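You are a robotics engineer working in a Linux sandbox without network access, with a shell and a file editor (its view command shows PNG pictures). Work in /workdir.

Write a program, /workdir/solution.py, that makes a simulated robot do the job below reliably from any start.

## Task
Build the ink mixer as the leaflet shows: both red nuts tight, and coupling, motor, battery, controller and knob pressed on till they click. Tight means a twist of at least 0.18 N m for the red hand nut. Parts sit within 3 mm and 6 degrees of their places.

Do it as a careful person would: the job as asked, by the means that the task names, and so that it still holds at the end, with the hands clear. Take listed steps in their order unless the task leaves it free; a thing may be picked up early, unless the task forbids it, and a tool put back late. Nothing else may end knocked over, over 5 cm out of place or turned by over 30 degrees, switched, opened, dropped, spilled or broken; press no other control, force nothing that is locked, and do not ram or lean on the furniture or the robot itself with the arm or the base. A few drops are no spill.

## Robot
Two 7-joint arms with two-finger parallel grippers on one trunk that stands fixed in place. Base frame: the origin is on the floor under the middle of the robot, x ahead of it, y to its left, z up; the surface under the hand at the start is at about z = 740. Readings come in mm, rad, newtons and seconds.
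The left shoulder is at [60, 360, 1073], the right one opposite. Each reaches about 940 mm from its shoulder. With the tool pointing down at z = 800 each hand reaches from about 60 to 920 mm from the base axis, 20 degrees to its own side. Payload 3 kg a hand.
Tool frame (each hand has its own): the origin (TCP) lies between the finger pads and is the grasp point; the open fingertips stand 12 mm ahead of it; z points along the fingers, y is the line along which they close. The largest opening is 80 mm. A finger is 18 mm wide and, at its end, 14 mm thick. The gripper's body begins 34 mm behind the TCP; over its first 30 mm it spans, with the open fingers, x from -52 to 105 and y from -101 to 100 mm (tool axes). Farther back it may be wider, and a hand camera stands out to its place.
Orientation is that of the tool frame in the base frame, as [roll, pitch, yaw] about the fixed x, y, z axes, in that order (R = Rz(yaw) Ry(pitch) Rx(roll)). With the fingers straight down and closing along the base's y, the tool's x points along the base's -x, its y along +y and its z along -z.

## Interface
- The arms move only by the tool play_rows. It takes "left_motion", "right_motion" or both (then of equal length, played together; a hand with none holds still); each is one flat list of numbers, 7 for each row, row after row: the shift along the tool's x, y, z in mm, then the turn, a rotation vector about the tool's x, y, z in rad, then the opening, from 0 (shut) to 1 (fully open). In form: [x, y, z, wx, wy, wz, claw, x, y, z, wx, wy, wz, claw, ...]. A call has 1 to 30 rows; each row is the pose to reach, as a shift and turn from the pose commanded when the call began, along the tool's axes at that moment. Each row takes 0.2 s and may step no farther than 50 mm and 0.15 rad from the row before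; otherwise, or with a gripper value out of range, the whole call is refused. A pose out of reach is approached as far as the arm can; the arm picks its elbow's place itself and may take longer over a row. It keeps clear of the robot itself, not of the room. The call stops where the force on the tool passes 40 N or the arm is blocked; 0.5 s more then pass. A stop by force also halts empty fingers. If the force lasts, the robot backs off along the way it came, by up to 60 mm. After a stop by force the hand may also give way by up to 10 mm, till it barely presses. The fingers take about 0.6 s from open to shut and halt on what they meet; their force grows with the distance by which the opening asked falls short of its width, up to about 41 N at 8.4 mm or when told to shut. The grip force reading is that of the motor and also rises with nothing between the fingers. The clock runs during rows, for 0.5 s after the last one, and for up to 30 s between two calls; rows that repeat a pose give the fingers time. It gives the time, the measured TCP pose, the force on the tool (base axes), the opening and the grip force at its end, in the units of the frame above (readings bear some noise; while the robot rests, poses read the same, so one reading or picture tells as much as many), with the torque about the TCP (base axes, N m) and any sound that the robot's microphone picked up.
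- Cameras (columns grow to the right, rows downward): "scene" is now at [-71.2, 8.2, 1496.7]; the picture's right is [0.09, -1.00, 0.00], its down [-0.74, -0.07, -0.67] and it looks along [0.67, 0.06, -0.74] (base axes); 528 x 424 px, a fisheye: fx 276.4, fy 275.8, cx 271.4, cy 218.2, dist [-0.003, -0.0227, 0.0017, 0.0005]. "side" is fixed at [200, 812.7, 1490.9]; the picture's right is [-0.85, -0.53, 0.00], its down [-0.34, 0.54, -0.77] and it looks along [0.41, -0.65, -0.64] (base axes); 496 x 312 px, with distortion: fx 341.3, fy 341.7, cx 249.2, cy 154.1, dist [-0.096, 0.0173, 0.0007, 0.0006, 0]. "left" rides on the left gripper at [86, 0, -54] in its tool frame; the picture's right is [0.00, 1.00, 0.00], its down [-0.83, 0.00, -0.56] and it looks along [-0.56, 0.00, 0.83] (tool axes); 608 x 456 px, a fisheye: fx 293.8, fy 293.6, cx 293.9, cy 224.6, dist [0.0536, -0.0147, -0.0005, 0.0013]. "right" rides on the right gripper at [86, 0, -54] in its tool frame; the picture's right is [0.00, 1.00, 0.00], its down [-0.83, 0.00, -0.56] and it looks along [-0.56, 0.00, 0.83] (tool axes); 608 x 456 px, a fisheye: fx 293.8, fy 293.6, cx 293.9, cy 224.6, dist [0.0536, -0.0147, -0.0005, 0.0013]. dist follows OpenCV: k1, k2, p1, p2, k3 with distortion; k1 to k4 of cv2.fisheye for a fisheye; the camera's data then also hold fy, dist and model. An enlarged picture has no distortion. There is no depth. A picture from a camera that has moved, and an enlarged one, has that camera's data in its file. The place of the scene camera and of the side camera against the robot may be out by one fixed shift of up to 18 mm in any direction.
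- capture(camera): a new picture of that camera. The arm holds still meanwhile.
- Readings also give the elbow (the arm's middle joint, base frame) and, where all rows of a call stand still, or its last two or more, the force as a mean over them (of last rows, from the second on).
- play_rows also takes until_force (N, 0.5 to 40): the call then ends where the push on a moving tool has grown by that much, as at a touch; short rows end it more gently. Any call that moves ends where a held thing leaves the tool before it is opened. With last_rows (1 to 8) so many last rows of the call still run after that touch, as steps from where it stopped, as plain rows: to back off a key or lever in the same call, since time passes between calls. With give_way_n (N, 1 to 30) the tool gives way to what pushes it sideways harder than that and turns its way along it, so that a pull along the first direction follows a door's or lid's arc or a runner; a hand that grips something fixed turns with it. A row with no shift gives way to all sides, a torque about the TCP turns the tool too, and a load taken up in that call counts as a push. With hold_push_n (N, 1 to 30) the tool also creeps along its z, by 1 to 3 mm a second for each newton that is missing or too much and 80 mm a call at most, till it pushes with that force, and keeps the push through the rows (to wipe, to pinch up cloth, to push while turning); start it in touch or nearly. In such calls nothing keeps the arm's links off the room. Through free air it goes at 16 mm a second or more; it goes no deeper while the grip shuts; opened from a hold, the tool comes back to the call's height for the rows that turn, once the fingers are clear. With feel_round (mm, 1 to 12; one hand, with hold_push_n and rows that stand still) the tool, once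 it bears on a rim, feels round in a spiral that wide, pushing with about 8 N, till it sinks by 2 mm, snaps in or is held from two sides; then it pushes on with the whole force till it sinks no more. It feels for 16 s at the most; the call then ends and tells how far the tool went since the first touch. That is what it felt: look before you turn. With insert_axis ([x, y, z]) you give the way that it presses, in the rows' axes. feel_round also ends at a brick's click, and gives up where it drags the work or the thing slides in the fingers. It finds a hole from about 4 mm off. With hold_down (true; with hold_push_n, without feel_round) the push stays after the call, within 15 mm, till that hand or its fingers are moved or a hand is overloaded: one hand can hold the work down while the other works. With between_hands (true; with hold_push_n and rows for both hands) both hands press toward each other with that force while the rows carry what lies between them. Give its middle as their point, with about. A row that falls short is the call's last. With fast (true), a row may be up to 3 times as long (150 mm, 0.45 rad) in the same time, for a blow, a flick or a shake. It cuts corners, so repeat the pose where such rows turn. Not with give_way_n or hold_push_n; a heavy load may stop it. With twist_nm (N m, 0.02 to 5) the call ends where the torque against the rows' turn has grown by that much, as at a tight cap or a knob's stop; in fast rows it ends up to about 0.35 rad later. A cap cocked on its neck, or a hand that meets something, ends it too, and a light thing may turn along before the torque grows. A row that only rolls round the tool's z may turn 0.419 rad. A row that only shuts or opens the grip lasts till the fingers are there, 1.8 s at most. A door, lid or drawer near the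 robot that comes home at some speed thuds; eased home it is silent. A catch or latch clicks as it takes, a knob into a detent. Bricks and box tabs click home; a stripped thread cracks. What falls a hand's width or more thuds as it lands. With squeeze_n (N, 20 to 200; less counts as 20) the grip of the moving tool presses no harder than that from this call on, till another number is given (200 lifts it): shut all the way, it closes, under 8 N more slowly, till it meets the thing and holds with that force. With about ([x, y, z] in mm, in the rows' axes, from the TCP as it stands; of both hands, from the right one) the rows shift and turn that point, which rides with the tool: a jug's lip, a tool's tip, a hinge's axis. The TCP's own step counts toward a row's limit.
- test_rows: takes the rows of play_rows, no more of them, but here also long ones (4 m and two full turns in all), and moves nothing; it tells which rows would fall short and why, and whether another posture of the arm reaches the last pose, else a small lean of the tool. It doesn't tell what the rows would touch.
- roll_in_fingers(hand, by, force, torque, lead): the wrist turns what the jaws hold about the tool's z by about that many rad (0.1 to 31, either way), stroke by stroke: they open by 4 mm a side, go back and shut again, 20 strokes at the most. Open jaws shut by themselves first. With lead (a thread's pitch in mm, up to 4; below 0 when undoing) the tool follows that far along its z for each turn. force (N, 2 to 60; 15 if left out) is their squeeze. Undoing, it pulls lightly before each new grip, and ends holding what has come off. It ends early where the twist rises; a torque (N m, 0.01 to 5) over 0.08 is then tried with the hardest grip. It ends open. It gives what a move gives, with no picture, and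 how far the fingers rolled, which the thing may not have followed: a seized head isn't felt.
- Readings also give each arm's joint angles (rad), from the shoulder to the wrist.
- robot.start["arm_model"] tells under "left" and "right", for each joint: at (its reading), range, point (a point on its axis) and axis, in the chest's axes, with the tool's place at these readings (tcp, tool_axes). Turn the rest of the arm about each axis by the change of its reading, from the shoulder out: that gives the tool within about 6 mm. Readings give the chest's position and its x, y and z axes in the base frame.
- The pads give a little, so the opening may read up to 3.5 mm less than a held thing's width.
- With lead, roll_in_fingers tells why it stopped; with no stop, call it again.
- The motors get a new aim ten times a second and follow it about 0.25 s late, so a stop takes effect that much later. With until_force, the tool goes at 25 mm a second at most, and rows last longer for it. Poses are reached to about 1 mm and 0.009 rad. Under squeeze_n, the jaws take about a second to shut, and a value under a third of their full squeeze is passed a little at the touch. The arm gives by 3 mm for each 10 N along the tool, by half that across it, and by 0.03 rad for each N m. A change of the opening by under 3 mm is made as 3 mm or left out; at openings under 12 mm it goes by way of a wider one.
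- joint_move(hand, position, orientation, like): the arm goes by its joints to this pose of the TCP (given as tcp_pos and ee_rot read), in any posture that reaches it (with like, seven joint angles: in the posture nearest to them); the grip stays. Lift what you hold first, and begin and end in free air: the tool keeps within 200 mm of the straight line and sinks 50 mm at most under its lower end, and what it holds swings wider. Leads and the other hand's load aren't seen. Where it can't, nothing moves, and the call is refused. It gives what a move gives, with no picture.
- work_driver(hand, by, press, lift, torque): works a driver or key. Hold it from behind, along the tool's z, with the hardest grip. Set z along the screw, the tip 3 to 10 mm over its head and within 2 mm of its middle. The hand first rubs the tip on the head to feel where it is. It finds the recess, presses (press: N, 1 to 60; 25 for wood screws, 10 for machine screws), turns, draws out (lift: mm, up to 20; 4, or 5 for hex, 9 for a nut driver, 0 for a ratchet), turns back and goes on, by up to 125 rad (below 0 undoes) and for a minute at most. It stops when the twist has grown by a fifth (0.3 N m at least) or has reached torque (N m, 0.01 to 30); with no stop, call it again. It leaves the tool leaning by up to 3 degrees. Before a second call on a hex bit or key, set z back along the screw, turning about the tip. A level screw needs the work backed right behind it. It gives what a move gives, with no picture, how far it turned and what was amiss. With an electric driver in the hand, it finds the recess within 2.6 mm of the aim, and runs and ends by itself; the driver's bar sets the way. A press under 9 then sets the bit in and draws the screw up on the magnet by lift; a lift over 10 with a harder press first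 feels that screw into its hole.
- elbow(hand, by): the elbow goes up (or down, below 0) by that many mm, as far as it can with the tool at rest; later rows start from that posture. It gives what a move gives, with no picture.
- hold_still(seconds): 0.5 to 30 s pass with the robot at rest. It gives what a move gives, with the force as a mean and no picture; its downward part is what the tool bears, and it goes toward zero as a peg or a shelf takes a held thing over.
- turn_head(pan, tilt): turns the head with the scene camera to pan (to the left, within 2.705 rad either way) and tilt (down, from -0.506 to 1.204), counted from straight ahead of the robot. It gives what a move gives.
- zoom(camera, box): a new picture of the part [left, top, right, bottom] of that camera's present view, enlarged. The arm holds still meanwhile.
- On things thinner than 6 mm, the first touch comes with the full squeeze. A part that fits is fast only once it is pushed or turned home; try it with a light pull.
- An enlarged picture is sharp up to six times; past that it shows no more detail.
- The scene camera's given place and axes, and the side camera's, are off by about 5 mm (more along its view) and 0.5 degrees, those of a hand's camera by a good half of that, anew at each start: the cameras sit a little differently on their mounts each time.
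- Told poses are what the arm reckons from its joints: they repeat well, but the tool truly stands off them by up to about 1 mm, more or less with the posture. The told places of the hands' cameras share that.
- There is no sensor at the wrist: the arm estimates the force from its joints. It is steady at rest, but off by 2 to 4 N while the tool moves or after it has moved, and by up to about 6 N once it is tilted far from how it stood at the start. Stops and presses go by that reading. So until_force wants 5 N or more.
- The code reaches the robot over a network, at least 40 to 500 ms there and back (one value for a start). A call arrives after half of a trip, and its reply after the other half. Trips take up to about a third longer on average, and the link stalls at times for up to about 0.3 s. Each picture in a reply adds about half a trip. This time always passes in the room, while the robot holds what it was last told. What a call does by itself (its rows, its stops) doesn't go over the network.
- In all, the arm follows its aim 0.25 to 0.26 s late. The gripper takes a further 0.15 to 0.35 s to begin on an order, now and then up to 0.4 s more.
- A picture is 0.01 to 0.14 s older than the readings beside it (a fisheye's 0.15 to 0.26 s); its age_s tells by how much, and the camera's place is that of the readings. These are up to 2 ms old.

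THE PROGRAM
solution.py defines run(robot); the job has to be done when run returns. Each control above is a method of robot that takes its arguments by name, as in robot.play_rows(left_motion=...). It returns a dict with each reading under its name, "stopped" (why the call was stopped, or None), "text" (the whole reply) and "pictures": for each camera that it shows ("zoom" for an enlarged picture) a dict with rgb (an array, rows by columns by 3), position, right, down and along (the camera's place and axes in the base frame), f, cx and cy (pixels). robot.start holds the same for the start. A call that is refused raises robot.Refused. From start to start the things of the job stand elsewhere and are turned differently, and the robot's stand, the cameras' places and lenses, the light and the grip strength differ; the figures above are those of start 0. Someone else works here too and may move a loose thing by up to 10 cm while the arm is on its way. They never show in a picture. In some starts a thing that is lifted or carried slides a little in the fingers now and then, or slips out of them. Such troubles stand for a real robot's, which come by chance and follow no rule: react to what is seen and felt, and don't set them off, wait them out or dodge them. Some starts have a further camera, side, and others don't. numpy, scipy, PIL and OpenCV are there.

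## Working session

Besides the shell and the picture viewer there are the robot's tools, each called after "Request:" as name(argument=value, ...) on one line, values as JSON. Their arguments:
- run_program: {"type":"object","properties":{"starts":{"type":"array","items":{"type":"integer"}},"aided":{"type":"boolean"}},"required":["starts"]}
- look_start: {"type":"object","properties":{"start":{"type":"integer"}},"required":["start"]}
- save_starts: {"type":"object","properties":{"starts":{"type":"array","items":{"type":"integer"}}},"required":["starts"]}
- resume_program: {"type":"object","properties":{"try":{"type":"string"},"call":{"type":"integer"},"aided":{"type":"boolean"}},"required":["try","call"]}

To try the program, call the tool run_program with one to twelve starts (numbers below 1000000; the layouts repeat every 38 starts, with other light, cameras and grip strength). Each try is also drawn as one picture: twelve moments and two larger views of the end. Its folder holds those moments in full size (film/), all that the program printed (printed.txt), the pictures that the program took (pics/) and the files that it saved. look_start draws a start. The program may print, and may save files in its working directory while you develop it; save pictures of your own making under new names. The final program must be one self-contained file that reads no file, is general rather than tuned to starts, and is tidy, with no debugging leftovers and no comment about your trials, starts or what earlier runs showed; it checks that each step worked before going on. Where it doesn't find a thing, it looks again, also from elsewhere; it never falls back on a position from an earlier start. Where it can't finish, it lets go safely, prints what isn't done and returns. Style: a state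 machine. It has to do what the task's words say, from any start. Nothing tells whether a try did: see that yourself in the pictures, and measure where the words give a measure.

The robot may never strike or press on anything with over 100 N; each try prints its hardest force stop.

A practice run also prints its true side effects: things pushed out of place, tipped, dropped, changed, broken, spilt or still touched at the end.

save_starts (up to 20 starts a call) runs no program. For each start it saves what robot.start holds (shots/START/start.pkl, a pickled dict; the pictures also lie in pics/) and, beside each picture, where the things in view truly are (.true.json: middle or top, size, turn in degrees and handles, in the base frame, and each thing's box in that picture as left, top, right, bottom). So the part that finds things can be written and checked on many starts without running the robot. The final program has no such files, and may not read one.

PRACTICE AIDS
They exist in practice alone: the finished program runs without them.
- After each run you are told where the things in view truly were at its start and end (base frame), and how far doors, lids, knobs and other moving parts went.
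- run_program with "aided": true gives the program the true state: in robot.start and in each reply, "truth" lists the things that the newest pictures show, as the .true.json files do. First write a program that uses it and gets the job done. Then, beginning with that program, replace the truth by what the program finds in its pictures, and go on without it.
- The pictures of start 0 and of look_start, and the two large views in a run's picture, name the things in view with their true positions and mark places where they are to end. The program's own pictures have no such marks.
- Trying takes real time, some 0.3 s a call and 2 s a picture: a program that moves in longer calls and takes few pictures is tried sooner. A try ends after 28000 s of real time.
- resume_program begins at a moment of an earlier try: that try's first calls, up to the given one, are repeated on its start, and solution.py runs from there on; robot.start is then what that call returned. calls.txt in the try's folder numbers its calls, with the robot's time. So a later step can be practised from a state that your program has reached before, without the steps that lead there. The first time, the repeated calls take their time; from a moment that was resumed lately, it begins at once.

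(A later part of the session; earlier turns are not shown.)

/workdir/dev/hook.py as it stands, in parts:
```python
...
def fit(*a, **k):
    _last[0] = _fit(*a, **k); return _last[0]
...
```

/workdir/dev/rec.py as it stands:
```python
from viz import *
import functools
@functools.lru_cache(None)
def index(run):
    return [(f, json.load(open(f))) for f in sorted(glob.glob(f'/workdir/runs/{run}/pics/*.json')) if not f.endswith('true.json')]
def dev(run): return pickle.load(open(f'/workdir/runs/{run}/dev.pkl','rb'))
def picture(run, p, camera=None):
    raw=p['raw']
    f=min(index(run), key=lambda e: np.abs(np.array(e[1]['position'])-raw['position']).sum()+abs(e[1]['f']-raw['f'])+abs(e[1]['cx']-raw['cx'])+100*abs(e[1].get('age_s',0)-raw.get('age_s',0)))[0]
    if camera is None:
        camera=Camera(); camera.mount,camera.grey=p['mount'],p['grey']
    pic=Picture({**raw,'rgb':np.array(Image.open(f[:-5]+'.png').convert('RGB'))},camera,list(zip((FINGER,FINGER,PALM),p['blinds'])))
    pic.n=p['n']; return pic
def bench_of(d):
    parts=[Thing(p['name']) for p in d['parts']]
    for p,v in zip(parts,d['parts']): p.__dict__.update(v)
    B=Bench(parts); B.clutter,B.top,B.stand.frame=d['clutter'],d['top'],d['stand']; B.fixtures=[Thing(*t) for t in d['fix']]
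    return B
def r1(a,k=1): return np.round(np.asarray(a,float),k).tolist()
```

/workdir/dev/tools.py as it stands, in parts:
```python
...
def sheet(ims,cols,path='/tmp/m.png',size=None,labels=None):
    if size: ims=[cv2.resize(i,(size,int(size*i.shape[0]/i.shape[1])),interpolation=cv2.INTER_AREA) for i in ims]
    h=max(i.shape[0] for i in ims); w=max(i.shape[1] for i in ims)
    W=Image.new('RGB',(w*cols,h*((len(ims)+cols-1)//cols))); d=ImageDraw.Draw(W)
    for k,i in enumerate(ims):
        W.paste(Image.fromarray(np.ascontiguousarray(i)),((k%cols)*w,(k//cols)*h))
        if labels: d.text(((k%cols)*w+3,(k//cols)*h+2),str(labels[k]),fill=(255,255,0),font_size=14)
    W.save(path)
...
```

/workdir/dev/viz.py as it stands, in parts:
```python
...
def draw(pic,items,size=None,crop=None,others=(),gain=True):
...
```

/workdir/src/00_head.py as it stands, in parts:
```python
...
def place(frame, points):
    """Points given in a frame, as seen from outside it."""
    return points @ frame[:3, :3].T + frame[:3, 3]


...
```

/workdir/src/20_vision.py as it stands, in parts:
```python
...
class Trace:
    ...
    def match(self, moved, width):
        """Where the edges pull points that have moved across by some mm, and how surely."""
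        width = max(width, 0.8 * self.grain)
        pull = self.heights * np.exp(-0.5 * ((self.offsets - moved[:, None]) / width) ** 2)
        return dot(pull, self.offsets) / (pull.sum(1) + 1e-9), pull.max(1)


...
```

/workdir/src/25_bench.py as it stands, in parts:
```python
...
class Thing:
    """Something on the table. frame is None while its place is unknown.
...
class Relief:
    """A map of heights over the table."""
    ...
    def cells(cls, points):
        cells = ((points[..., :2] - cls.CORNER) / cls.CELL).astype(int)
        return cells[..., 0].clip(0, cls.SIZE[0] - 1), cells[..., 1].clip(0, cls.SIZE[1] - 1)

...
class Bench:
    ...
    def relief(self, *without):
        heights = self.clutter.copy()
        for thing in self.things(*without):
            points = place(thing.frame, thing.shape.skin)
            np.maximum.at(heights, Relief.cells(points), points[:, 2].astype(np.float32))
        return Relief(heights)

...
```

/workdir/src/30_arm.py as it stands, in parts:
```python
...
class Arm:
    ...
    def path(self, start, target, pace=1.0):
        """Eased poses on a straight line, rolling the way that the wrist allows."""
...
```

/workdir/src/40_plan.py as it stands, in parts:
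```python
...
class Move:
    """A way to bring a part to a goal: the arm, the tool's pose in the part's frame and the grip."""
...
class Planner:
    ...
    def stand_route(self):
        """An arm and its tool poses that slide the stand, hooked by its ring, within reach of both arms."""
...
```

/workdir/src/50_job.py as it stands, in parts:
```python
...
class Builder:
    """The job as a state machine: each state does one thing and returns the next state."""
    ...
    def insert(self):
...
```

Request:
run_program(starts=[1,2,3,6])

```text
start 1: the program ran to its end; ended at 2227 s after 783 calls; force stops 0; side effects: none; picture: runs/022_start1/film.png
truly, at the start (base frame, mm): mixer stand middle [726.0, 158.0, 801.0], turned 92.0 degrees; mixing beaker middle [830.0, 550.0, 783.0], turned -90.0 degrees; stirring paddle middle [732.0, 521.0, 806.0], turned -47.0 degrees; splash lid middle [730.0, 349.0, 756.0], turned 26.0 degrees; spacer tube middle [737.0, 440.0, 792.0], turned -176.0 degrees; spacer tube middle [731.0, 599.0, 792.0], turned 96.0 degrees; mixer bridge middle [798.0, -77.0, 756.0], turned 85.0 degrees; shaft bush middle [657.0, 576.0, 756.0], turned -52.0 degrees; red hand nut middle [569.0, 70.0, 749.0], turned -83.0 degrees; red hand nut middle [562.0, -141.0, 757.0], turned 149.0 degrees; drive coupling middle [485.0, 422.0, 749.0], turned 133.0 degrees; mixer motor middle [577.0, 281.0, 764.0], turned -10.0 degrees; battery pack middle [681.0, -281.0, 763.0], turned 2.0 degrees; speed controller middle [674.0, -37.0, 763.0], turned -74.0 degrees; speed knob middle [665.0, -190.0, 757.0], turned -147.0 degrees; mixer parts board middle [729.0, -133.0, 744.0], turned -90.0 degrees
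truly, at the end (base frame, mm): mixer stand middle [725.0, 158.0, 801.0], turned 92.0 degrees; mixing beaker middle [726.0, 147.0, 789.0], turned -74.0 degrees; stirring paddle middle [727.0, 146.0, 816.0], turned -43.0 degrees; splash lid middle [726.0, 147.0, 826.0], turned -92.0 degrees; spacer tube middle [723.0, 233.0, 798.0], turned -174.0 degrees; spacer tube middle [729.0, 83.0, 798.0], turned 67.0 degrees; mixer bridge middle [725.0, 157.0, 850.0], turned 92.0 degrees; shaft bush middle [727.0, 146.0, 852.0], turned -43.0 degrees; red hand nut middle [722.0, 233.0, 861.0], turned -105.0 degrees; red hand nut middle [728.0, 83.0, 861.0], turned 137.0 degrees; drive coupling middle [726.0, 146.0, 872.0], turned 138.0 degrees; mixer motor middle [726.0, 147.0, 894.0], turned 92.0 degrees; battery pack middle [669.0, 145.0, 872.0], turned -88.0 degrees; speed controller middle [481.0, 30.0, 756.0], turned -90.0 degrees; speed knob middle [665.0, -190.0, 757.0], turned -147.0 degrees; yellow t-shirt middle [474.0, -533.0, 772.0], its own corners (two of the hem, then the upper outer ends) [[470.0, -454.0, 741.0], [478.0, -526.0, 741.0], [376.0, -582.0, 741.0], [551.0, -478.0, 741.0]], the middle of its top edge [452.0, -617.0, 745.0], 21% lying open
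Not done: controller, knob

start 2: the program ran to its end; ended at 1797 s after 432 calls; force stops 2, the hardest at 40 N; side effects: none; picture: runs/022_start2/film.png
truly, at the start (base frame, mm): mixer stand middle [731.0, 96.0, 801.0], turned 166.0 degrees; mixing beaker middle [822.0, 521.0, 783.0], turned 83.0 degrees; stirring paddle middle [809.0, 425.0, 806.0], turned 31.0 degrees; splash lid middle [710.0, 369.0, 756.0], turned 26.0 degrees; spacer tube middle [753.0, 533.0, 792.0], turned -70.0 degrees; spacer tube middle [631.0, 488.0, 792.0], turned -49.0 degrees; mixer bridge middle [805.0, -150.0, 756.0], turned -90.0 degrees; shaft bush middle [651.0, 580.0, 748.0], turned 100.0 degrees; red hand nut middle [598.0, -91.0, 757.0], turned 85.0 degrees; red hand nut middle [593.0, -373.0, 749.0], turned -21.0 degrees; drive coupling middle [494.0, 434.0, 749.0], turned 60.0 degrees; mixer motor middle [516.0, 293.0, 763.0], turned -97.0 degrees; battery pack middle [714.0, -332.0, 761.0], turned -90.0 degrees; speed controller middle [693.0, -176.0, 763.0], turned 90.0 degrees; speed knob middle [621.0, -151.0, 757.0], turned -73.0 degrees; mixer parts board middle [730.0, 415.0, 752.0], turned -90.0 degrees
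truly, at the end (base frame, mm): mixer stand middle [569.0, 98.0, 801.0], turned 160.0 degrees; mixing beaker middle [578.0, 95.0, 789.0], turned 48.0 degrees; stirring paddle middle [579.0, 95.0, 816.0], turned 26.0 degrees; splash lid middle [579.0, 95.0, 826.0], turned -39.0 degrees; spacer tube middle [498.0, 123.0, 798.0], turned -75.0 degrees; spacer tube middle [640.0, 73.0, 798.0], turned -54.0 degrees; mixer bridge middle [569.0, 99.0, 850.0], turned 160.0 degrees; shaft bush middle [579.0, 95.0, 852.0], turned 85.0 degrees; red hand nut middle [640.0, 73.0, 861.0], turned 81.0 degrees; red hand nut middle [498.0, 124.0, 861.0], turned -36.0 degrees; drive coupling middle [579.0, 95.0, 872.0], turned 55.0 degrees; mixer motor middle [578.0, 95.0, 894.0], turned -170.0 degrees; battery pack middle [714.0, -332.0, 761.0], turned -90.0 degrees; speed controller middle [693.0, -176.0, 763.0], turned 90.0 degrees; speed knob middle [621.0, -151.0, 757.0], turned -73.0 degrees; yellow t-shirt middle [475.0, -583.0, 772.0], its own corners (two of the hem, then the upper outer ends) [[470.0, -504.0, 741.0], [479.0, -576.0, 741.0], [376.0, -632.0, 741.0], [551.0, -528.0, 741.0]], the middle of its top edge [452.0, -667.0, 745.0], 21% lying open
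Not done: battery, controller, knob

start 3: the program ran to its end; ended at 1494 s after 479 calls; force stops 0; side effects: none; picture: runs/022_start3/film.png
truly, at the start (base frame, mm): mixer stand middle [631.0, 218.0, 801.0], turned -113.0 degrees; mixing beaker middle [767.0, 688.0, 779.0], turned -163.0 degrees; stirring paddle middle [789.0, 525.0, 806.0], turned 138.0 degrees; splash lid middle [732.0, 407.0, 756.0], turned -135.0 degrees; spacer tube middle [692.0, 685.0, 784.0], turned -83.0 degrees; spacer tube middle [650.0, 524.0, 792.0], turned 163.0 degrees; mixer bridge middle [755.0, -50.0, 756.0], turned -90.0 degrees; shaft bush middle [718.0, 552.0, 756.0], turned 10.0 degrees; red hand nut middle [470.0, 57.0, 749.0], turned 146.0 degrees; red hand nut middle [511.0, -199.0, 757.0], turned 127.0 degrees; drive coupling middle [405.0, 506.0, 749.0], turned 146.0 degrees; mixer motor middle [427.0, 457.0, 764.0], turned 145.0 degrees; battery pack middle [704.0, -238.0, 760.0], turned -79.0 degrees; speed controller middle [640.0, 49.0, 763.0], turned -112.0 degrees; speed knob middle [588.0, -158.0, 757.0], turned -73.0 degrees; mixer parts board middle [680.0, -75.0, 744.0], turned -90.0 degrees
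truly, at the end (base frame, mm): mixer stand middle [537.0, 219.0, 801.0], turned -105.0 degrees; mixing beaker middle [540.0, 228.0, 789.0], turned -179.0 degrees; stirring paddle middle [539.0, 228.0, 816.0], turned 133.0 degrees; splash lid middle [540.0, 228.0, 826.0], turned -135.0 degrees; spacer tube middle [518.0, 146.0, 798.0], turned -84.0 degrees; spacer tube middle [556.0, 291.0, 798.0], turned 163.0 degrees; mixer bridge middle [537.0, 218.0, 850.0], turned -105.0 degrees; shaft bush middle [539.0, 228.0, 852.0], turned 12.0 degrees; red hand nut middle [518.0, 146.0, 861.0], turned 178.0 degrees; red hand nut middle [556.0, 291.0, 861.0], turned 106.0 degrees; drive coupling middle [539.0, 228.0, 872.0], turned 151.0 degrees; mixer motor middle [540.0, 228.0, 894.0], turned -86.0 degrees; battery pack middle [704.0, -238.0, 760.0], turned -79.0 degrees; speed controller middle [640.0, 49.0, 763.0], turned -112.0 degrees; speed knob middle [588.0, -158.0, 757.0], turned -73.0 degrees; yellow t-shirt middle [425.0, -483.0, 772.0], its own corners (two of the hem, then the upper outer ends) [[420.0, -404.0, 741.0], [429.0, -476.0, 741.0], [326.0, -532.0, 741.0], [501.0, -428.0, 741.0]], the middle of its top edge [402.0, -567.0, 745.0], 21% lying open
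Not done: battery, controller, knob

start 6: the program ran to its end; ended at 1388 s after 463 calls; force stops 0; side effects: none; picture: runs/022_start6/film.png
truly, at the start (base frame, mm): mixer stand middle [743.0, -20.0, 801.0], turned -23.0 degrees; mixing beaker middle [830.0, 350.0, 783.0], turned -90.0 degrees; stirring paddle middle [808.0, 259.0, 806.0], turned 35.0 degrees; splash lid middle [798.0, 458.0, 748.0], turned -24.0 degrees; spacer tube middle [760.0, 331.0, 792.0], turned 89.0 degrees; spacer tube middle [633.0, 273.0, 792.0], turned 123.0 degrees; mixer bridge middle [790.0, -283.0, 756.0], turned -86.0 degrees; shaft bush middle [667.0, 354.0, 756.0], turned -5.0 degrees; red hand nut middle [556.0, -244.0, 757.0], turned 171.0 degrees; red hand nut middle [648.0, -325.0, 757.0], turned -6.0 degrees; drive coupling middle [545.0, 387.0, 749.0], turned 60.0 degrees; mixer motor middle [571.0, 170.0, 772.0], turned 175.0 degrees; battery pack middle [724.0, -452.0, 763.0], turned -129.0 degrees; speed controller middle [639.0, -191.0, 763.0], turned 119.0 degrees; speed knob middle [583.0, -328.0, 757.0], turned -146.0 degrees; mixer parts board middle [730.0, 265.0, 752.0], turned -90.0 degrees
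truly, at the end (base frame, mm): mixer stand middle [630.0, -14.0, 801.0], turned -20.0 degrees; mixing beaker middle [621.0, -11.0, 789.0], turned -95.0 degrees; stirring paddle middle [621.0, -10.0, 816.0], turned 44.0 degrees; splash lid middle [621.0, -11.0, 826.0], turned -29.0 degrees; spacer tube middle [700.0, -40.0, 798.0], turned 85.0 degrees; spacer tube middle [560.0, 11.0, 798.0], turned 118.0 degrees; mixer bridge middle [630.0, -14.0, 850.0], turned -20.0 degrees; shaft bush middle [621.0, -10.0, 852.0], turned -10.0 degrees; red hand nut middle [700.0, -40.0, 861.0], turned 133.0 degrees; red hand nut middle [560.0, 12.0, 861.0], turned -36.0 degrees; drive coupling middle [621.0, -10.0, 872.0], turned 104.0 degrees; mixer motor middle [621.0, -10.0, 894.0], turned -110.0 degrees; battery pack middle [640.0, 42.0, 872.0], turned 160.0 degrees; speed controller middle [601.0, -63.0, 868.0], turned 161.0 degrees; speed knob middle [601.0, -63.0, 883.0], turned -152.0 degrees; yellow t-shirt middle [475.0, -733.0, 772.0], its own corners (two of the hem, then the upper outer ends) [[470.0, -654.0, 741.0], [479.0, -726.0, 741.0], [376.0, -782.0, 741.0], [551.0, -678.0, 741.0]], the middle of its top edge [452.0, -817.0, 745.0], 21% lying open
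```

```bash
cd /workdir; python3 dev/sum.py 022; grep -h "mounts" runs/022*/log.txt
```

```text
022_start1 t2219 DRAW_STAND@27 beak@44 SEARCH@51 padd@94 lid@116 spac@145 brid@188 bush@210 nut@235 slid2/68 f BAD@270 f coup@303 moto@325 S batt@366 S f cont@415 S S S S S S S S S S S S S S GIVE_UP@780 FINISH@780 ['Not done: controller, knob']
022_start2 t1788 DRAW_STAND@27 beak@56 SEARCH@65 padd@109 lid@130 spac@153 brid@197 bush@220 nut@245 BAD@276 UNSCREW@286 f f coup@337 f moto@362 S batt@409 NOPLAN MAKE_ROOM@419 NOPLAN MAKE_ROOM@423 NOPLAN MAKE_ROOM@427 NOPLAN GIVE_UP@431 FINISH@431 ['Not done: battery, controller, knob']
022_start3 t1485 DRAW_STAND@27 trackFalse DRAW_STAND@69 beak@89 padd@124 lid@145 spac@167 SLIP heard:thud short113 PUT_BACK@181 DROPPED@181 SEARCH@181 f f brid@237 SLIP short381 PUT_BACK@250 DROPPED@250 SEARCH@250 bush@279 nut@305 slid2/101 f BAD@366 coup@374 moto@398 S SLIP short344 PUT_BACK@410 DROPPED@410 SEARCH@410 S batt@459 NOPLAN MAKE_ROOM@465 NOPLAN MAKE_ROOM@469 NOPLAN MAKE_ROOM@473 NOPLAN GIVE_UP@477 FINISH@477 ['Not done: battery, controller, knob']
022_start6 t1381 DRAW_STAND@27 beak@52 padd@82 lid@104 spac@128 f brid@174 bush@197 nut@222 f f coup@277 moto@301 S batt@348 S f cont@398 knob@430 FINISH@460 
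     mounts [([1.5, 1.3, -1.8], [-4.0, 4.0, -1.0]), ([-0.4, 0.4, -0.8], [-1.0, 3.0, 2.0])] stand [725.8, 157.6, 739.9]
     mounts [([1.6, 1.7, -2.2], [-3.0, 2.0, -0.0]), ([-1.1, 0.3, -1.2], [-1.0, 2.0, 5.0])] stand [725.7, 157.6, 740.8]
     mounts [([1.9, 1.1, 1.8], [-1.0, 2.0, 3.0]), ([2.8, 0.0, -5.1], [-4.0, -0.0, -1.0])] stand [731.5, 96.2, 739.9]
     mounts [([1.7, 1.3, 1.5], [-1.0, 2.0, 4.0]), ([1.7, -0.7, -5.2], [-6.0, 2.0, 0.0])] stand [569.0, 98.9, 739.8]
     mounts [([0.0, 0.7, 2.9], [5.0, -0.0, -1.0]), ([-0.5, 2.0, 1.5], [-4.0, 1.0, -7.0])] stand [630.8, 218.4, 740.1]
     mounts [([-0.1, 1.1, 3.2], [6.0, -0.0, -1.0]), ([-0.5, 2.0, 1.5], [-4.0, 1.0, -7.0])] stand [537.5, 218.6, 740.0]
     mounts [([-0.2, 1.0, 3.3], [6.0, -1.0, -2.0]), ([-0.9, 2.2, 1.8], [-2.0, 1.0, -4.0])] stand [537.3, 218.4, 740.3]
     mounts [([1.4, 2.3, 2.7], [4.0, -2.0, -3.0]), ([1.3, -0.1, 3.2], [5.0, 2.0, 3.0])] stand [743.1, -18.9, 740.1]
     mounts [([0.8, 2.8, 2.7], [5.0, -2.0, -2.0]), ([0.9, -0.4, 3.1], [5.0, 2.0, 2.0])] stand [630.0, -13.8, 739.7]
```

```bash
cd /workdir && ls -l --time-style=full-iso runs/022_start*/log.txt runs/022_start1/solution.py | cut -c30-; grep -v "until=10\|squee\|elbow\|by=" runs/022_start1/log.txt | sed -n '/\[415\]/,/\[480\]/p' | cut -c1-200 | head -32; grep "STAGE" runs/022_start1/log.txt | tail -12; for s in 2 3; do grep -A4 "locate battery" runs/022_start$s/log.txt | grep recog | head -3; done
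```

```text
48 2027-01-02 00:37:35.432944287 +0000 runs/022_start1/log.txt
01 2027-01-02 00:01:02.313598551 +0000 runs/022_start1/solution.py
88 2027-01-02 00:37:20.117405387 +0000 runs/022_start2/log.txt
21 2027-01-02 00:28:49.254321179 +0000 runs/022_start3/log.txt
25 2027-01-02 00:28:52.966134384 +0000 runs/022_start6/log.txt
[415] t1313 next_step battery
[415] t1313 locate controller
     recognise [419, 422] [674.1, -36.3, 749.0] L0.0 sh0.78 ev165 sc0.58 rival [673.8, -36.4, 771.0] L178.8 sh0.83 ev152 sc0.62
     recognise [419, 422, 426] [674.2, -36.3, 748.9] L0.0 sh0.80 ev259 sc0.64 rival [674.2, -36.3, 770.9] L179.8 sh0.83 ev234 sc0.66
     recognise [419, 422, 426, 429] [674.2, -36.3, 748.9] L0.0 sh0.75 ev298 sc0.63 rival [673.7, -36.5, 771.0] L178.4 sh0.81 ev284 sc0.68
[429] t1354 plan controller
     STAGE right w40 z16 tilt -0->0 lean 0->0 to [520.0, 70.0]
[429] t1354 pick controller
[435] t1367 set_down controller
     measure_hold [437] True sh0.89 d[-0.8, 0.4, 0.4] rot[1.0, 3.0, 1.0]
     #438 r until=8 at [519.9, 70.1, 761.7] F[0.0, -1.0, 1.0] w39.3 
     #439 r until=5 at [519.8, 69.9, 757.5] F[-0.0, -0.0, 2.0] w39.3 row 6 (right hand): TOUCH
[441] t1377 locate controller
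     recognise [445, 449] [520.2, 69.6, 741.2] L0.1 sh0.80 ev179 sc0.57 rival [520.5, 69.5, 763.3] L178.4 sh0.84 ev162 sc0.58
     recognise [445, 449, 452] [520.1, 69.3, 741.3] L0.0 sh0.82 ev282 sc0.64 rival [520.3, 69.4, 763.3] L179.4 sh0.86 ev254 sc0.66
     recognise [445, 449, 452, 454] [520.2, 69.3, 741.2] L0.0 sh0.83 ev387 sc0.69 rival [520.3, 69.4, 763.3] L179.3 sh0.88 ev354 sc0.71
[454] t1418 plan controller
     STAGE left w30 z16 tilt 0->0 lean 0->0 to [480.0, 30.0]
[454] t1418 pick controller
[460] t1430 set_down controller
     measure_hold [462] True sh0.87 d[-0.1, 0.1, 0.6] rot[2.0, 8.0, 1.0]
     #463 l until=8 at [479.5, 30.6, 761.6] F[-0.0, 0.0, 2.0] w29.2 
     #464 l until=5 at [479.5, 29.9, 757.2] F[-0.0, -1.0, 2.0] w29.2 row 6 (left hand): TOUCH
[466] t1441 locate controller
     recognise [468, 470] [480.4, 30.0, 741.0] L0.0 sh0.87 ev211 sc0.63 rival [480.4, 30.0, 763.0] L179.9 sh0.91 ev189 sc0.65
     recognise [468, 470, 473] [480.4, 29.8, 741.0] L0.0 sh0.85 ev303 sc0.66 rival [480.4, 29.9, 763.0] L179.7 sh0.89 ev275 sc0.70
     recognise [468, 470, 473, 476] [480.4, 29.9, 741.0] L0.0 sh0.86 ev411 sc0.70 rival [480.4, 30.0, 763.0] L179.8 sh0.90 ev376 sc0.75
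[476] t1469 plan controller
     STAGE right w40 z16 tilt 0->0 lean 0->0 to [520.0, 70.0]
[476] t1469 pick controller
[484] t1489 set_down controller
     measure_hold [488] True sh0.89 d[-0.2, 0.1, 0.3] rot[0.0, 2.0, 1.0]
     STAGE right w40 z16 tilt 0->0 lean 0->0 to [520.0, 70.0]
     STAGE right w40 z16 tilt 0->0 lean 0->0 to [480.0, 30.0]
     STAGE right w40 z16 tilt 0->0 lean 0->0 to [520.0, 70.0]
     STAGE right w40 z16 tilt -0->0 lean 0->0 to [480.0, 30.0]
     STAGE right w40 z16 tilt 0->0 lean 0->0 to [520.0, 70.0]
     STAGE right w40 z16 tilt 0->0 lean 0->0 to [480.0, 30.0]
     STAGE right w40 z16 tilt 0->0 lean 0->0 to [520.0, 70.0]
     STAGE left w30 z16 tilt 0->0 lean 0->0 to [480.0, 30.0]
     STAGE right w30 z16 tilt 0->0 lean 0->0 to [520.0, 70.0]
     STAGE right w30 z16 tilt -0->0 lean 0->0 to [480.0, 30.0]
     STAGE right w30 z16 tilt 0->0 lean 0->0 to [520.0, 70.0]
     STAGE right w30 z16 tilt -0->0 lean 0->0 to [480.0, 30.0]
     recognise [415, 419] [734.5, -331.6, 761.1] L89.8 sh0.85 ev278 sc0.62 rival [696.1, -332.1, 763.8] L96.5 sh0.46 ev34 sc0.33
     recognise [421, 423] [734.6, -331.5, 761.5] L89.9 sh0.83 ev256 sc0.61 rival [696.0, -331.9, 763.5] L94.4 sh0.52 ev71 sc0.38
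     recognise [425, 427] [734.6, -331.6, 761.0] L89.5 sh0.80 ev250 sc0.59 rival [697.7, -331.4, 761.0] L91.4 sh0.50 ev60 sc0.36
     recognise [463, 465] [723.1, -234.3, 762.0] L92.7 sh0.86 ev287 sc0.64 rival [687.7, -241.1, 760.2] L87.1 sh0.64 ev145 sc0.47
     recognise [467, 469] [723.3, -234.2, 761.6] L92.5 sh0.89 ev290 sc0.66 rival [686.0, -241.3, 760.9] L89.9 sh0.56 ev94 sc0.41
     recognise [471, 473] [723.3, -234.2, 761.8] L92.7 sh0.85 ev283 sc0.63 rival [687.9, -241.0, 759.9] L87.1 sh0.64 ev146 sc0.47
```

```bash
cd /workdir && cat >> dev/rec.py <<'E'
import types
def job(run,n=None,state=None,part=None):
    """A Builder restored from a snapshot, without a robot."""
    d=dev(run); J=Builder(types.SimpleNamespace(start=d['first']))
    s=[s for s in d['snaps'] if (n is None or s['n']==n) and (state is None or s['state']==state) and (part is None or s['part'] is not None and s['bench']['parts'][s['part']]['name']==part)][0]
    B,b,A=J.bench,s['bench'],J.planner.arms
    B.clutter,B.top,B.stand.frame=b['clutter'],b['top'],b['stand']; B.fixtures=[Thing(*t) for t in b['fix']]
    for p,v in zip(B.parts,b['parts']): p.__dict__.update(v)
    for a,v in zip(A,s['arms']): a.camera.mount,a.camera.grey,a.opening=v
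    J.step=None if s['step'] is None else J.steps[s['step']]; J.part=None if s['part'] is None else B.parts[s['part']]
    J.hold=s['hold']; J.arm=None if s['arm'] is None else A[s['arm']]
    if s['move']: J.move=Move(A[s['move'][0]],s['move'][1],types.SimpleNamespace(**s['move'][2]),s['move'][3])
    return J
def topview(B,extra=()):
    h=B.relief().heights; im=cv2.applyColorMap((np.clip((h-740)/130,0,1)**.5*255).astype('uint8'),cv2.COLORMAP_TURBO)[...,::-1].copy(); im[~B.top]//=3
    for P in extra:
        for x,y in zip(*Relief.cells(np.asarray(P))): cv2.circle(im,(int(y),int(x)),1,(255,255,255),-1)
    return im[::-1,::-1][60:,80:]
E
cat > /tmp/a.py <<'E'
import sys; sys.path.insert(0,'/workdir/dev')
from rec import *
ims=[]
for r in ('022_start1','022_start3'):
    J=job(r,state='draw_stand'); print(J.planner.stand_route() is None); ims.append(topview(J.bench))
sheet(ims,1)
E
python3 /tmp/a.py; grep -v "until=10\|squee\|elbow\|by=" runs/022_start3/log.txt | sed -n '4,14p' | cut -c1-200
```

```text
True
False
     mounts [([0.0, 0.7, 2.9], [5.0, -0.0, -1.0]), ([-0.5, 2.0, 1.5], [-4.0, 1.0, -7.0])] stand [630.8, 218.4, 740.1]
[27] t59 draw_stand 
     track_mixer [31] True sh0.80 d[0.9, 0.1, 0.5] rot[-1.0, -0.0, 1.0]
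     track_mixer [38] True sh0.40 d[-0.5, -0.0, 0.7] rot[-3.0, 2.0, 36.0]
[38] t117 tune_cameras 
     track_mixer [42, 46, 49, 55, 57, 60] False sh0.33 d[0.0, 0.0, 0.0] rot[-0.0, -0.0, -0.0]
     mounts [([-0.1, 1.1, 3.2], [6.0, -0.0, -1.0]), ([-0.5, 2.0, 1.5], [-4.0, 1.0, -7.0])] stand [537.5, 218.6, 740.0]
[69] t204 draw_stand 
[69] t204 tune_cameras 
     track_mixer [73, 75, 78, 84, 86, 89] True sh0.71 d[-0.1, -0.2, 0.3] rot[-0.0, -1.0, 4.0]
     mounts [([-0.2, 1.0, 3.3], [6.0, -1.0, -2.0]), ([-0.9, 2.2, 1.8], [-2.0, 1.0, -4.0])] stand [537.3, 218.4, 740.3]
```

View /tmp/m.png

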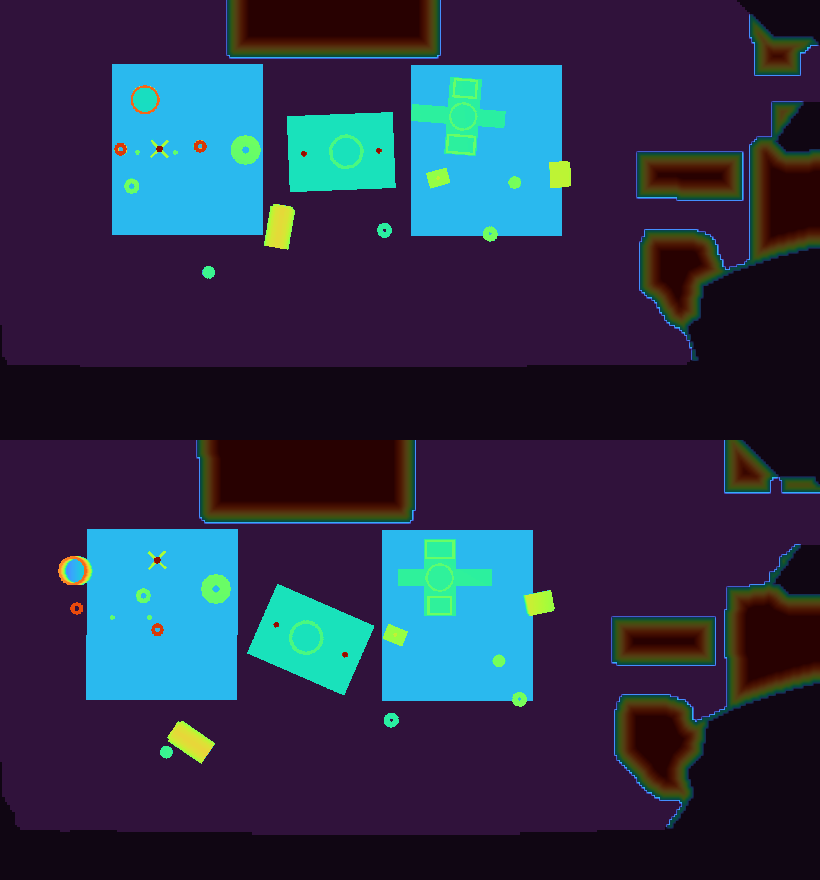

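```bash
cd /workdir && cat > dev/lg.sh <<'E'
#!/bin/bash
# lg.sh RUN FROM TO : the log between two call numbers, in short
awk -v a=$2 -v b=$3 'match($0,/^\[[0-9]+\]/){n=substr($0,2,RLENGTH-2)+0} n>=a && n<b' /workdir/runs/$1/log.txt | grep -v "until=10 at [^|]*w[0-9.]* $\|squee\|by=[0-9.]* at\|\] t[0-9]* \(plan\|pick\|release\|next_step\)" | sed 's/ (left hand)//;s/ (right hand)//;s/the twist at the wrist rose to the torque asked for/TWIST/;s/the \(left\|right\) tool went since the first touch/went/;s/hand=[a-z]* //;s/it sank and bears again, or is held from two sides/SANK/;s/^ *//' | cut -c1-${4:-190}
E
chmod +x dev/lg.sh; dev/lg.sh 022_start1 235 303; echo; dev/lg.sh 022_start2 245 337
```

```text
[235] t579 locate nut
recognise [240, 244] [561.6, -138.8, 748.6] L4.6 sh0.50 ev26 sc0.37 rival [549.0, -141.5, 763.0] L87.2 sh0.33 ev-17 sc0.25
SEAT left w26 z16 tilt 5->0 lean 5->0 to [729.0, 82.0]
[255] t627 carry nut
measure_hold [257] True sh0.86 d[1.7, 0.1, -1.6] rot[0.0, -68.0, -0.0]
track_mixer [257] True sh0.77 d[0.1, 0.2, -0.1] rot[1.0, 1.0, -0.0]
[257] t631 insert nut
#259 l until=7 at [729.3, 79.9, 879.3] F[2.0, -0.0, 2.0] w27.7 row 2: TOUCH
#260 l hold_=10 feel_=4 at [728.5, 82.8, 875.6] F[2.0, -1.0, 2.0] w27.5 went: [-1.0, 3.0, -3.7] | row 3: SANK
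#261 l until=7 at [728.5, 82.8, 875.6] F[2.0, -1.0, 2.0] w27.5 row 1: TOUCH
[261] t643 screw nut
#262 l by=31 lead=1.25 torqu=0.3 at [728.4, 82.3, 873.8] F[1.0, 0.0, 2.0] w43.5 fingers rolled: 18.326 | strokes: 7
#263 l by=31 lead=1.25 torqu=0.3 at [728.7, 81.8, 872.2] F[-0.0, 0.0, 2.0] w43.4 fingers rolled: 15.708 | strokes: 6
#264 l by=31 lead=1.25 torqu=0.3 at [728.8, 81.9, 872.1] F[0.0, -0.0, 2.0] w42.5 fingers rolled: 3.456 | strokes: 4 | stopped: TWIST
[266] t809 check nut
track_mixer [268, 270] True sh0.79 d[0.3, 0.0, 0.3] rot[0.0, -4.0, -1.0]
seat error [-1.6, -0.7, -0.7] [729.6, 80.9, 853.0] L6.3 sh0.56 ev39 sc0.42 fast
[270] t818 locate nut
recognise [272, 274] [729.4, 82.5, 853.6] L4.5 sh0.58 ev44 sc0.44 rival [727.5, 82.8, 877.8] L176.3 sh0.41 ev4 sc0.31
[274] t827 locate nut
recognise [277, 281] [569.2, 71.0, 741.7] L3.5 sh0.53 ev33 sc0.39 rival [581.4, 72.0, 754.6] L90.4 sh0.43 ev9 sc0.32
SEAT left w26 z14 tilt 4->0 lean 4->0 to [723.0, 232.0]
[288] t856 carry nut
measure_hold [290] True sh0.81 d[1.6, 0.1, -1.4] rot[0.0, -49.0, -0.0]
track_mixer [290] True sh0.76 d[-0.5, -0.1, -0.5] rot[0.0, 3.0, -3.0]
[290] t860 insert nut
#292 l until=7 at [725.5, 231.1, 878.4] F[1.0, -1.0, 3.0] w27.7 row 2: TOUCH
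#293 l hold_=10 feel_=4 at [722.1, 232.8, 874.4] F[1.0, -1.0, 3.0] w27.5 went: [-3.3, 2.2, -3.7] | row 3: SANK
#294 l until=7 at [722.1, 232.8, 874.4] F[1.0, -1.0, 2.0] w27.5 row 1: TOUCH
[294] t874 screw nut
#295 l by=31 lead=1.25 torqu=0.3 at [722.7, 232.5, 873.4] F[-1.0, -0.0, 2.0] w43.4 fingers rolled: 19.199 | strokes: 7
#296 l by=31 lead=1.25 torqu=0.3 at [722.6, 232.5, 871.9] F[0.0, -0.0, 1.0] w42.2 fingers rolled: 15.708 | strokes: 6
#297 l by=31 lead=1.25 torqu=0.3 at [722.5, 232.5, 871.8] F[0.0, -0.0, 2.0] w42.3 fingers rolled: 2.356 | strokes: 3 | stopped: TWIST
[299] t1032 check nut
track_mixer [301, 303] True sh0.74 d[-0.2, 0.1, 0.1] rot[-1.0, 1.0, 4.0]
seat error [-0.1, -0.3, -0.6] [722.7, 232.3, 853.0] L2.3 sh0.47 ev18 sc0.35 fast

[245] t649 locate nut
recognise [249, 252] [596.7, -90.2, 747.8] L3.6 sh0.47 ev18 sc0.35 rival [585.0, -89.3, 762.3] L92.9 sh0.32 ev-22 sc0.24
recognise [249, 252, 255] [597.5, -90.6, 748.2] L0.0 sh0.49 ev33 sc0.39 rival [590.5, -101.4, 762.7] L91.4 sh0.39 ev-4 sc0.31
SEAT right w26 z18 tilt 0->0 lean 0->0 to [640.0, 74.0]
[261] t690 carry nut
measure_hold [263] True sh0.82 d[1.7, 0.0, -1.1] rot[-0.0, -10.0, -0.0]
track_mixer [263] True sh0.65 d[-0.3, 0.5, 0.8] rot[1.0, 6.0, -2.0]
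[263] t693 insert nut
#265 r until=7 at [640.3, 73.4, 878.0] F[6.0, 0.0, 1.0] w27.5 row 2: TOUCH
[265] t697 screw nut
#266 r by=31 lead=1.25 torqu=0.3 at [639.6, 73.5, 874.6] F[2.0, 1.0, -1.0] w42.8 fingers rolled: 19.897 | strokes: 7
#267 r by=31 lead=1.25 torqu=0.3 at [639.4, 74.1, 872.0] F[0.0, -1.0, -2.0] w43.0 fingers rolled: 15.708 | strokes: 6
#268 r by=31 lead=1.25 torqu=0.3 at [639.8, 73.7, 871.6] F[2.0, 0.0, -0.0] w43.4 fingers rolled: 2.234 | strokes: 3 | stopped: TWIST
[270] t856 check nut
track_mixer [273, 276] True sh0.76 d[-0.6, -0.1, -1.0] rot[-0.0, 4.0, -1.0]
seat error [-1.7, -0.4, 6.5] [641.8, 73.5, 857.9] L1.8 sh0.60 ev49 sc0.44 fast
[276] t873 locate nut
recognise [279, 281] [642.3, 75.1, 856.2] L0.0 sh0.56 ev41 sc0.42 rival [636.0, 64.9, 862.1] L68.5 sh0.38 ev-4 sc0.28
SEAT left w26 z18 tilt 0->0 lean 0->0 to [640.0, 74.0]
[286] t905 unscrew nut
#287 l by=-31 lead=-1.25 force=40 at [639.4, 73.5, 876.9] F[-1.0, -2.0, 0.0] w42.5 fingers rolled: -16.074 | strokes: 7
#288 l by=-31 lead=-1.25 force=40 at [639.5, 73.0, 879.8] F[-1.0, -2.0, 2.0] w42.5 fingers rolled: -15.533 | strokes: 6
#289 l by=-31 lead=-1.25 force=40 at [639.3, 73.0, 886.5] F[0.0, -2.0, 1.0] w27.5 fingers rolled: -9.425 | strokes: 4 | stopped: it has come off its thread and is still held
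#291 l until=15 at [639.2, 73.0, 906.7] F[0.0, -3.0, -0.0] w27.5 
[291] t1104 carry nut
measure_hold [294] True sh0.84 d[2.4, -0.0, 2.4] rot[-1.0, 3.0, 0.0]
track_mixer [294] True sh0.69 d[-0.7, -0.3, 0.5] rot[-2.0, 2.0, -0.0]
[294] t1112 insert nut
#296 l until=7 at [639.8, 70.5, 884.7] F[-2.0, -3.0, -0.0] w27.5 row 2: TOUCH
#297 l hold_=10 feel_=4 at [639.6, 73.7, 881.0] F[-3.0, -2.0, 2.0] w27.5 went: [-0.4, 3.1, -3.6] | row 3: SANK
#298 l until=7 at [639.6, 73.7, 880.9] F[-2.0, -1.0, 1.0] w27.5 row 1: TOUCH
[298] t1126 screw nut
#299 l by=31 lead=1.25 torqu=0.3 at [639.3, 73.8, 878.5] F[-2.0, -2.0, 0.0] w42.8 fingers rolled: 18.5 | strokes: 7
#300 l by=31 lead=1.25 torqu=0.3 at [639.4, 73.0, 876.0] F[-2.0, -1.0, -0.0] w43.7 fingers rolled: 15.708 | strokes: 6
#301 l by=31 lead=1.25 torqu=0.3 at [639.3, 73.1, 876.0] F[-0.0, -3.0, 0.0] w43.7 fingers rolled: 3.63 | strokes: 5 | stopped: TWIST
[303] t1301 check nut
track_mixer [305, 307] True sh0.71 d[0.9, -0.4, 0.1] rot[1.0, -4.0, 2.0]
seat error [1.5, 0.4, -0.4] [638.6, 73.4, 851.8] L3.8 sh0.52 ev30 sc0.39 fast
[307] t1310 locate nut
recognise [312, 316] [592.3, -373.3, 739.7] L0.0 sh0.50 ev25 sc0.37 rival [600.3, -382.3, 752.7] L90.2 sh0.43 ev8 sc0.32
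SEAT right w26 z14 tilt 0->0 lean 0->0 to [499.0, 123.0]
[322] t1351 carry nut
measure_hold [324] True sh0.83 d[1.9, -0.0, -1.5] rot[-0.0, -9.0, 0.0]
track_mixer [324] True sh0.73 d[0.0, 1.0, -0.1] rot[5.0, -3.0, -1.0]
[324] t1356 insert nut
#326 r until=7 at [500.7, 124.7, 876.8] F[-1.0, -1.0, 0.0] w27.7 row 2: TOUCH
#327 r hold_=10 feel_=4 at [497.8, 123.8, 873.5] F[0.0, 0.0, 2.0] w27.7 went: [-3.0, -1.1, -3.6] | row 3: SANK
#328 r until=7 at [497.8, 123.8, 873.5] F[0.0, 0.0, 1.0] w27.7 row 1: TOUCH
[328] t1370 screw nut
#329 r by=31 lead=1.25 torqu=0.3 at [498.3, 123.5, 869.5] F[-0.0, -2.0, 0.0] w43.9 fingers rolled: 17.802 | strokes: 7
#330 r by=31 lead=1.25 torqu=0.3 at [497.9, 123.7, 866.6] F[2.0, 1.0, -1.0] w43.9 fingers rolled: 15.708 | strokes: 6
#331 r by=31 lead=1.25 torqu=0.3 at [497.7, 123.9, 866.1] F[-1.0, -2.0, -2.0] w43.4 fingers rolled: 4.52 | strokes: 4 | stopped: TWIST
[333] t1538 check nut
track_mixer [335, 337] True sh0.79 d[-0.1, -0.7, -0.0] rot[-5.0, 1.0, -0.0]
seat error [2.0, 0.1, -0.8] [496.6, 124.3, 851.4] L4.9 sh0.56 ev38 sc0.42 fast
```

```bash
cd /workdir && cat >> dev/rec.py <<'E'
def shots(run,ns,size=300,half=None,bare=True,key='after'):
    """Crops of the recorded pictures at some call numbers, with the part's fit."""
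    ims=[]
    for r in dev(run)['recs']:
        if r['n'] in ns and 'part' in r:
            B=bench_of(r[key]); p=B.parts[r['part']]; fr=r.get('best',p.frame)
            for q in r['pics']:
                pic=picture(run,q); c=(place(fr,p.shape.centre),half or p.shape.radius*1.25)
                if bare: ims.append(draw(pic,[],size,c))
                ims.append(draw(pic,[(p.shape,fr)],size,c))
    return ims
E
cat > /tmp/a.py <<'E'
import sys; sys.path.insert(0,'/workdir/dev')
from rec import *
sheet(shots('022_start1',(244,257))+shots('022_start2',(252,263)),6,size=220)
E
python3 /tmp/a.py
```

```text
(no output)
```

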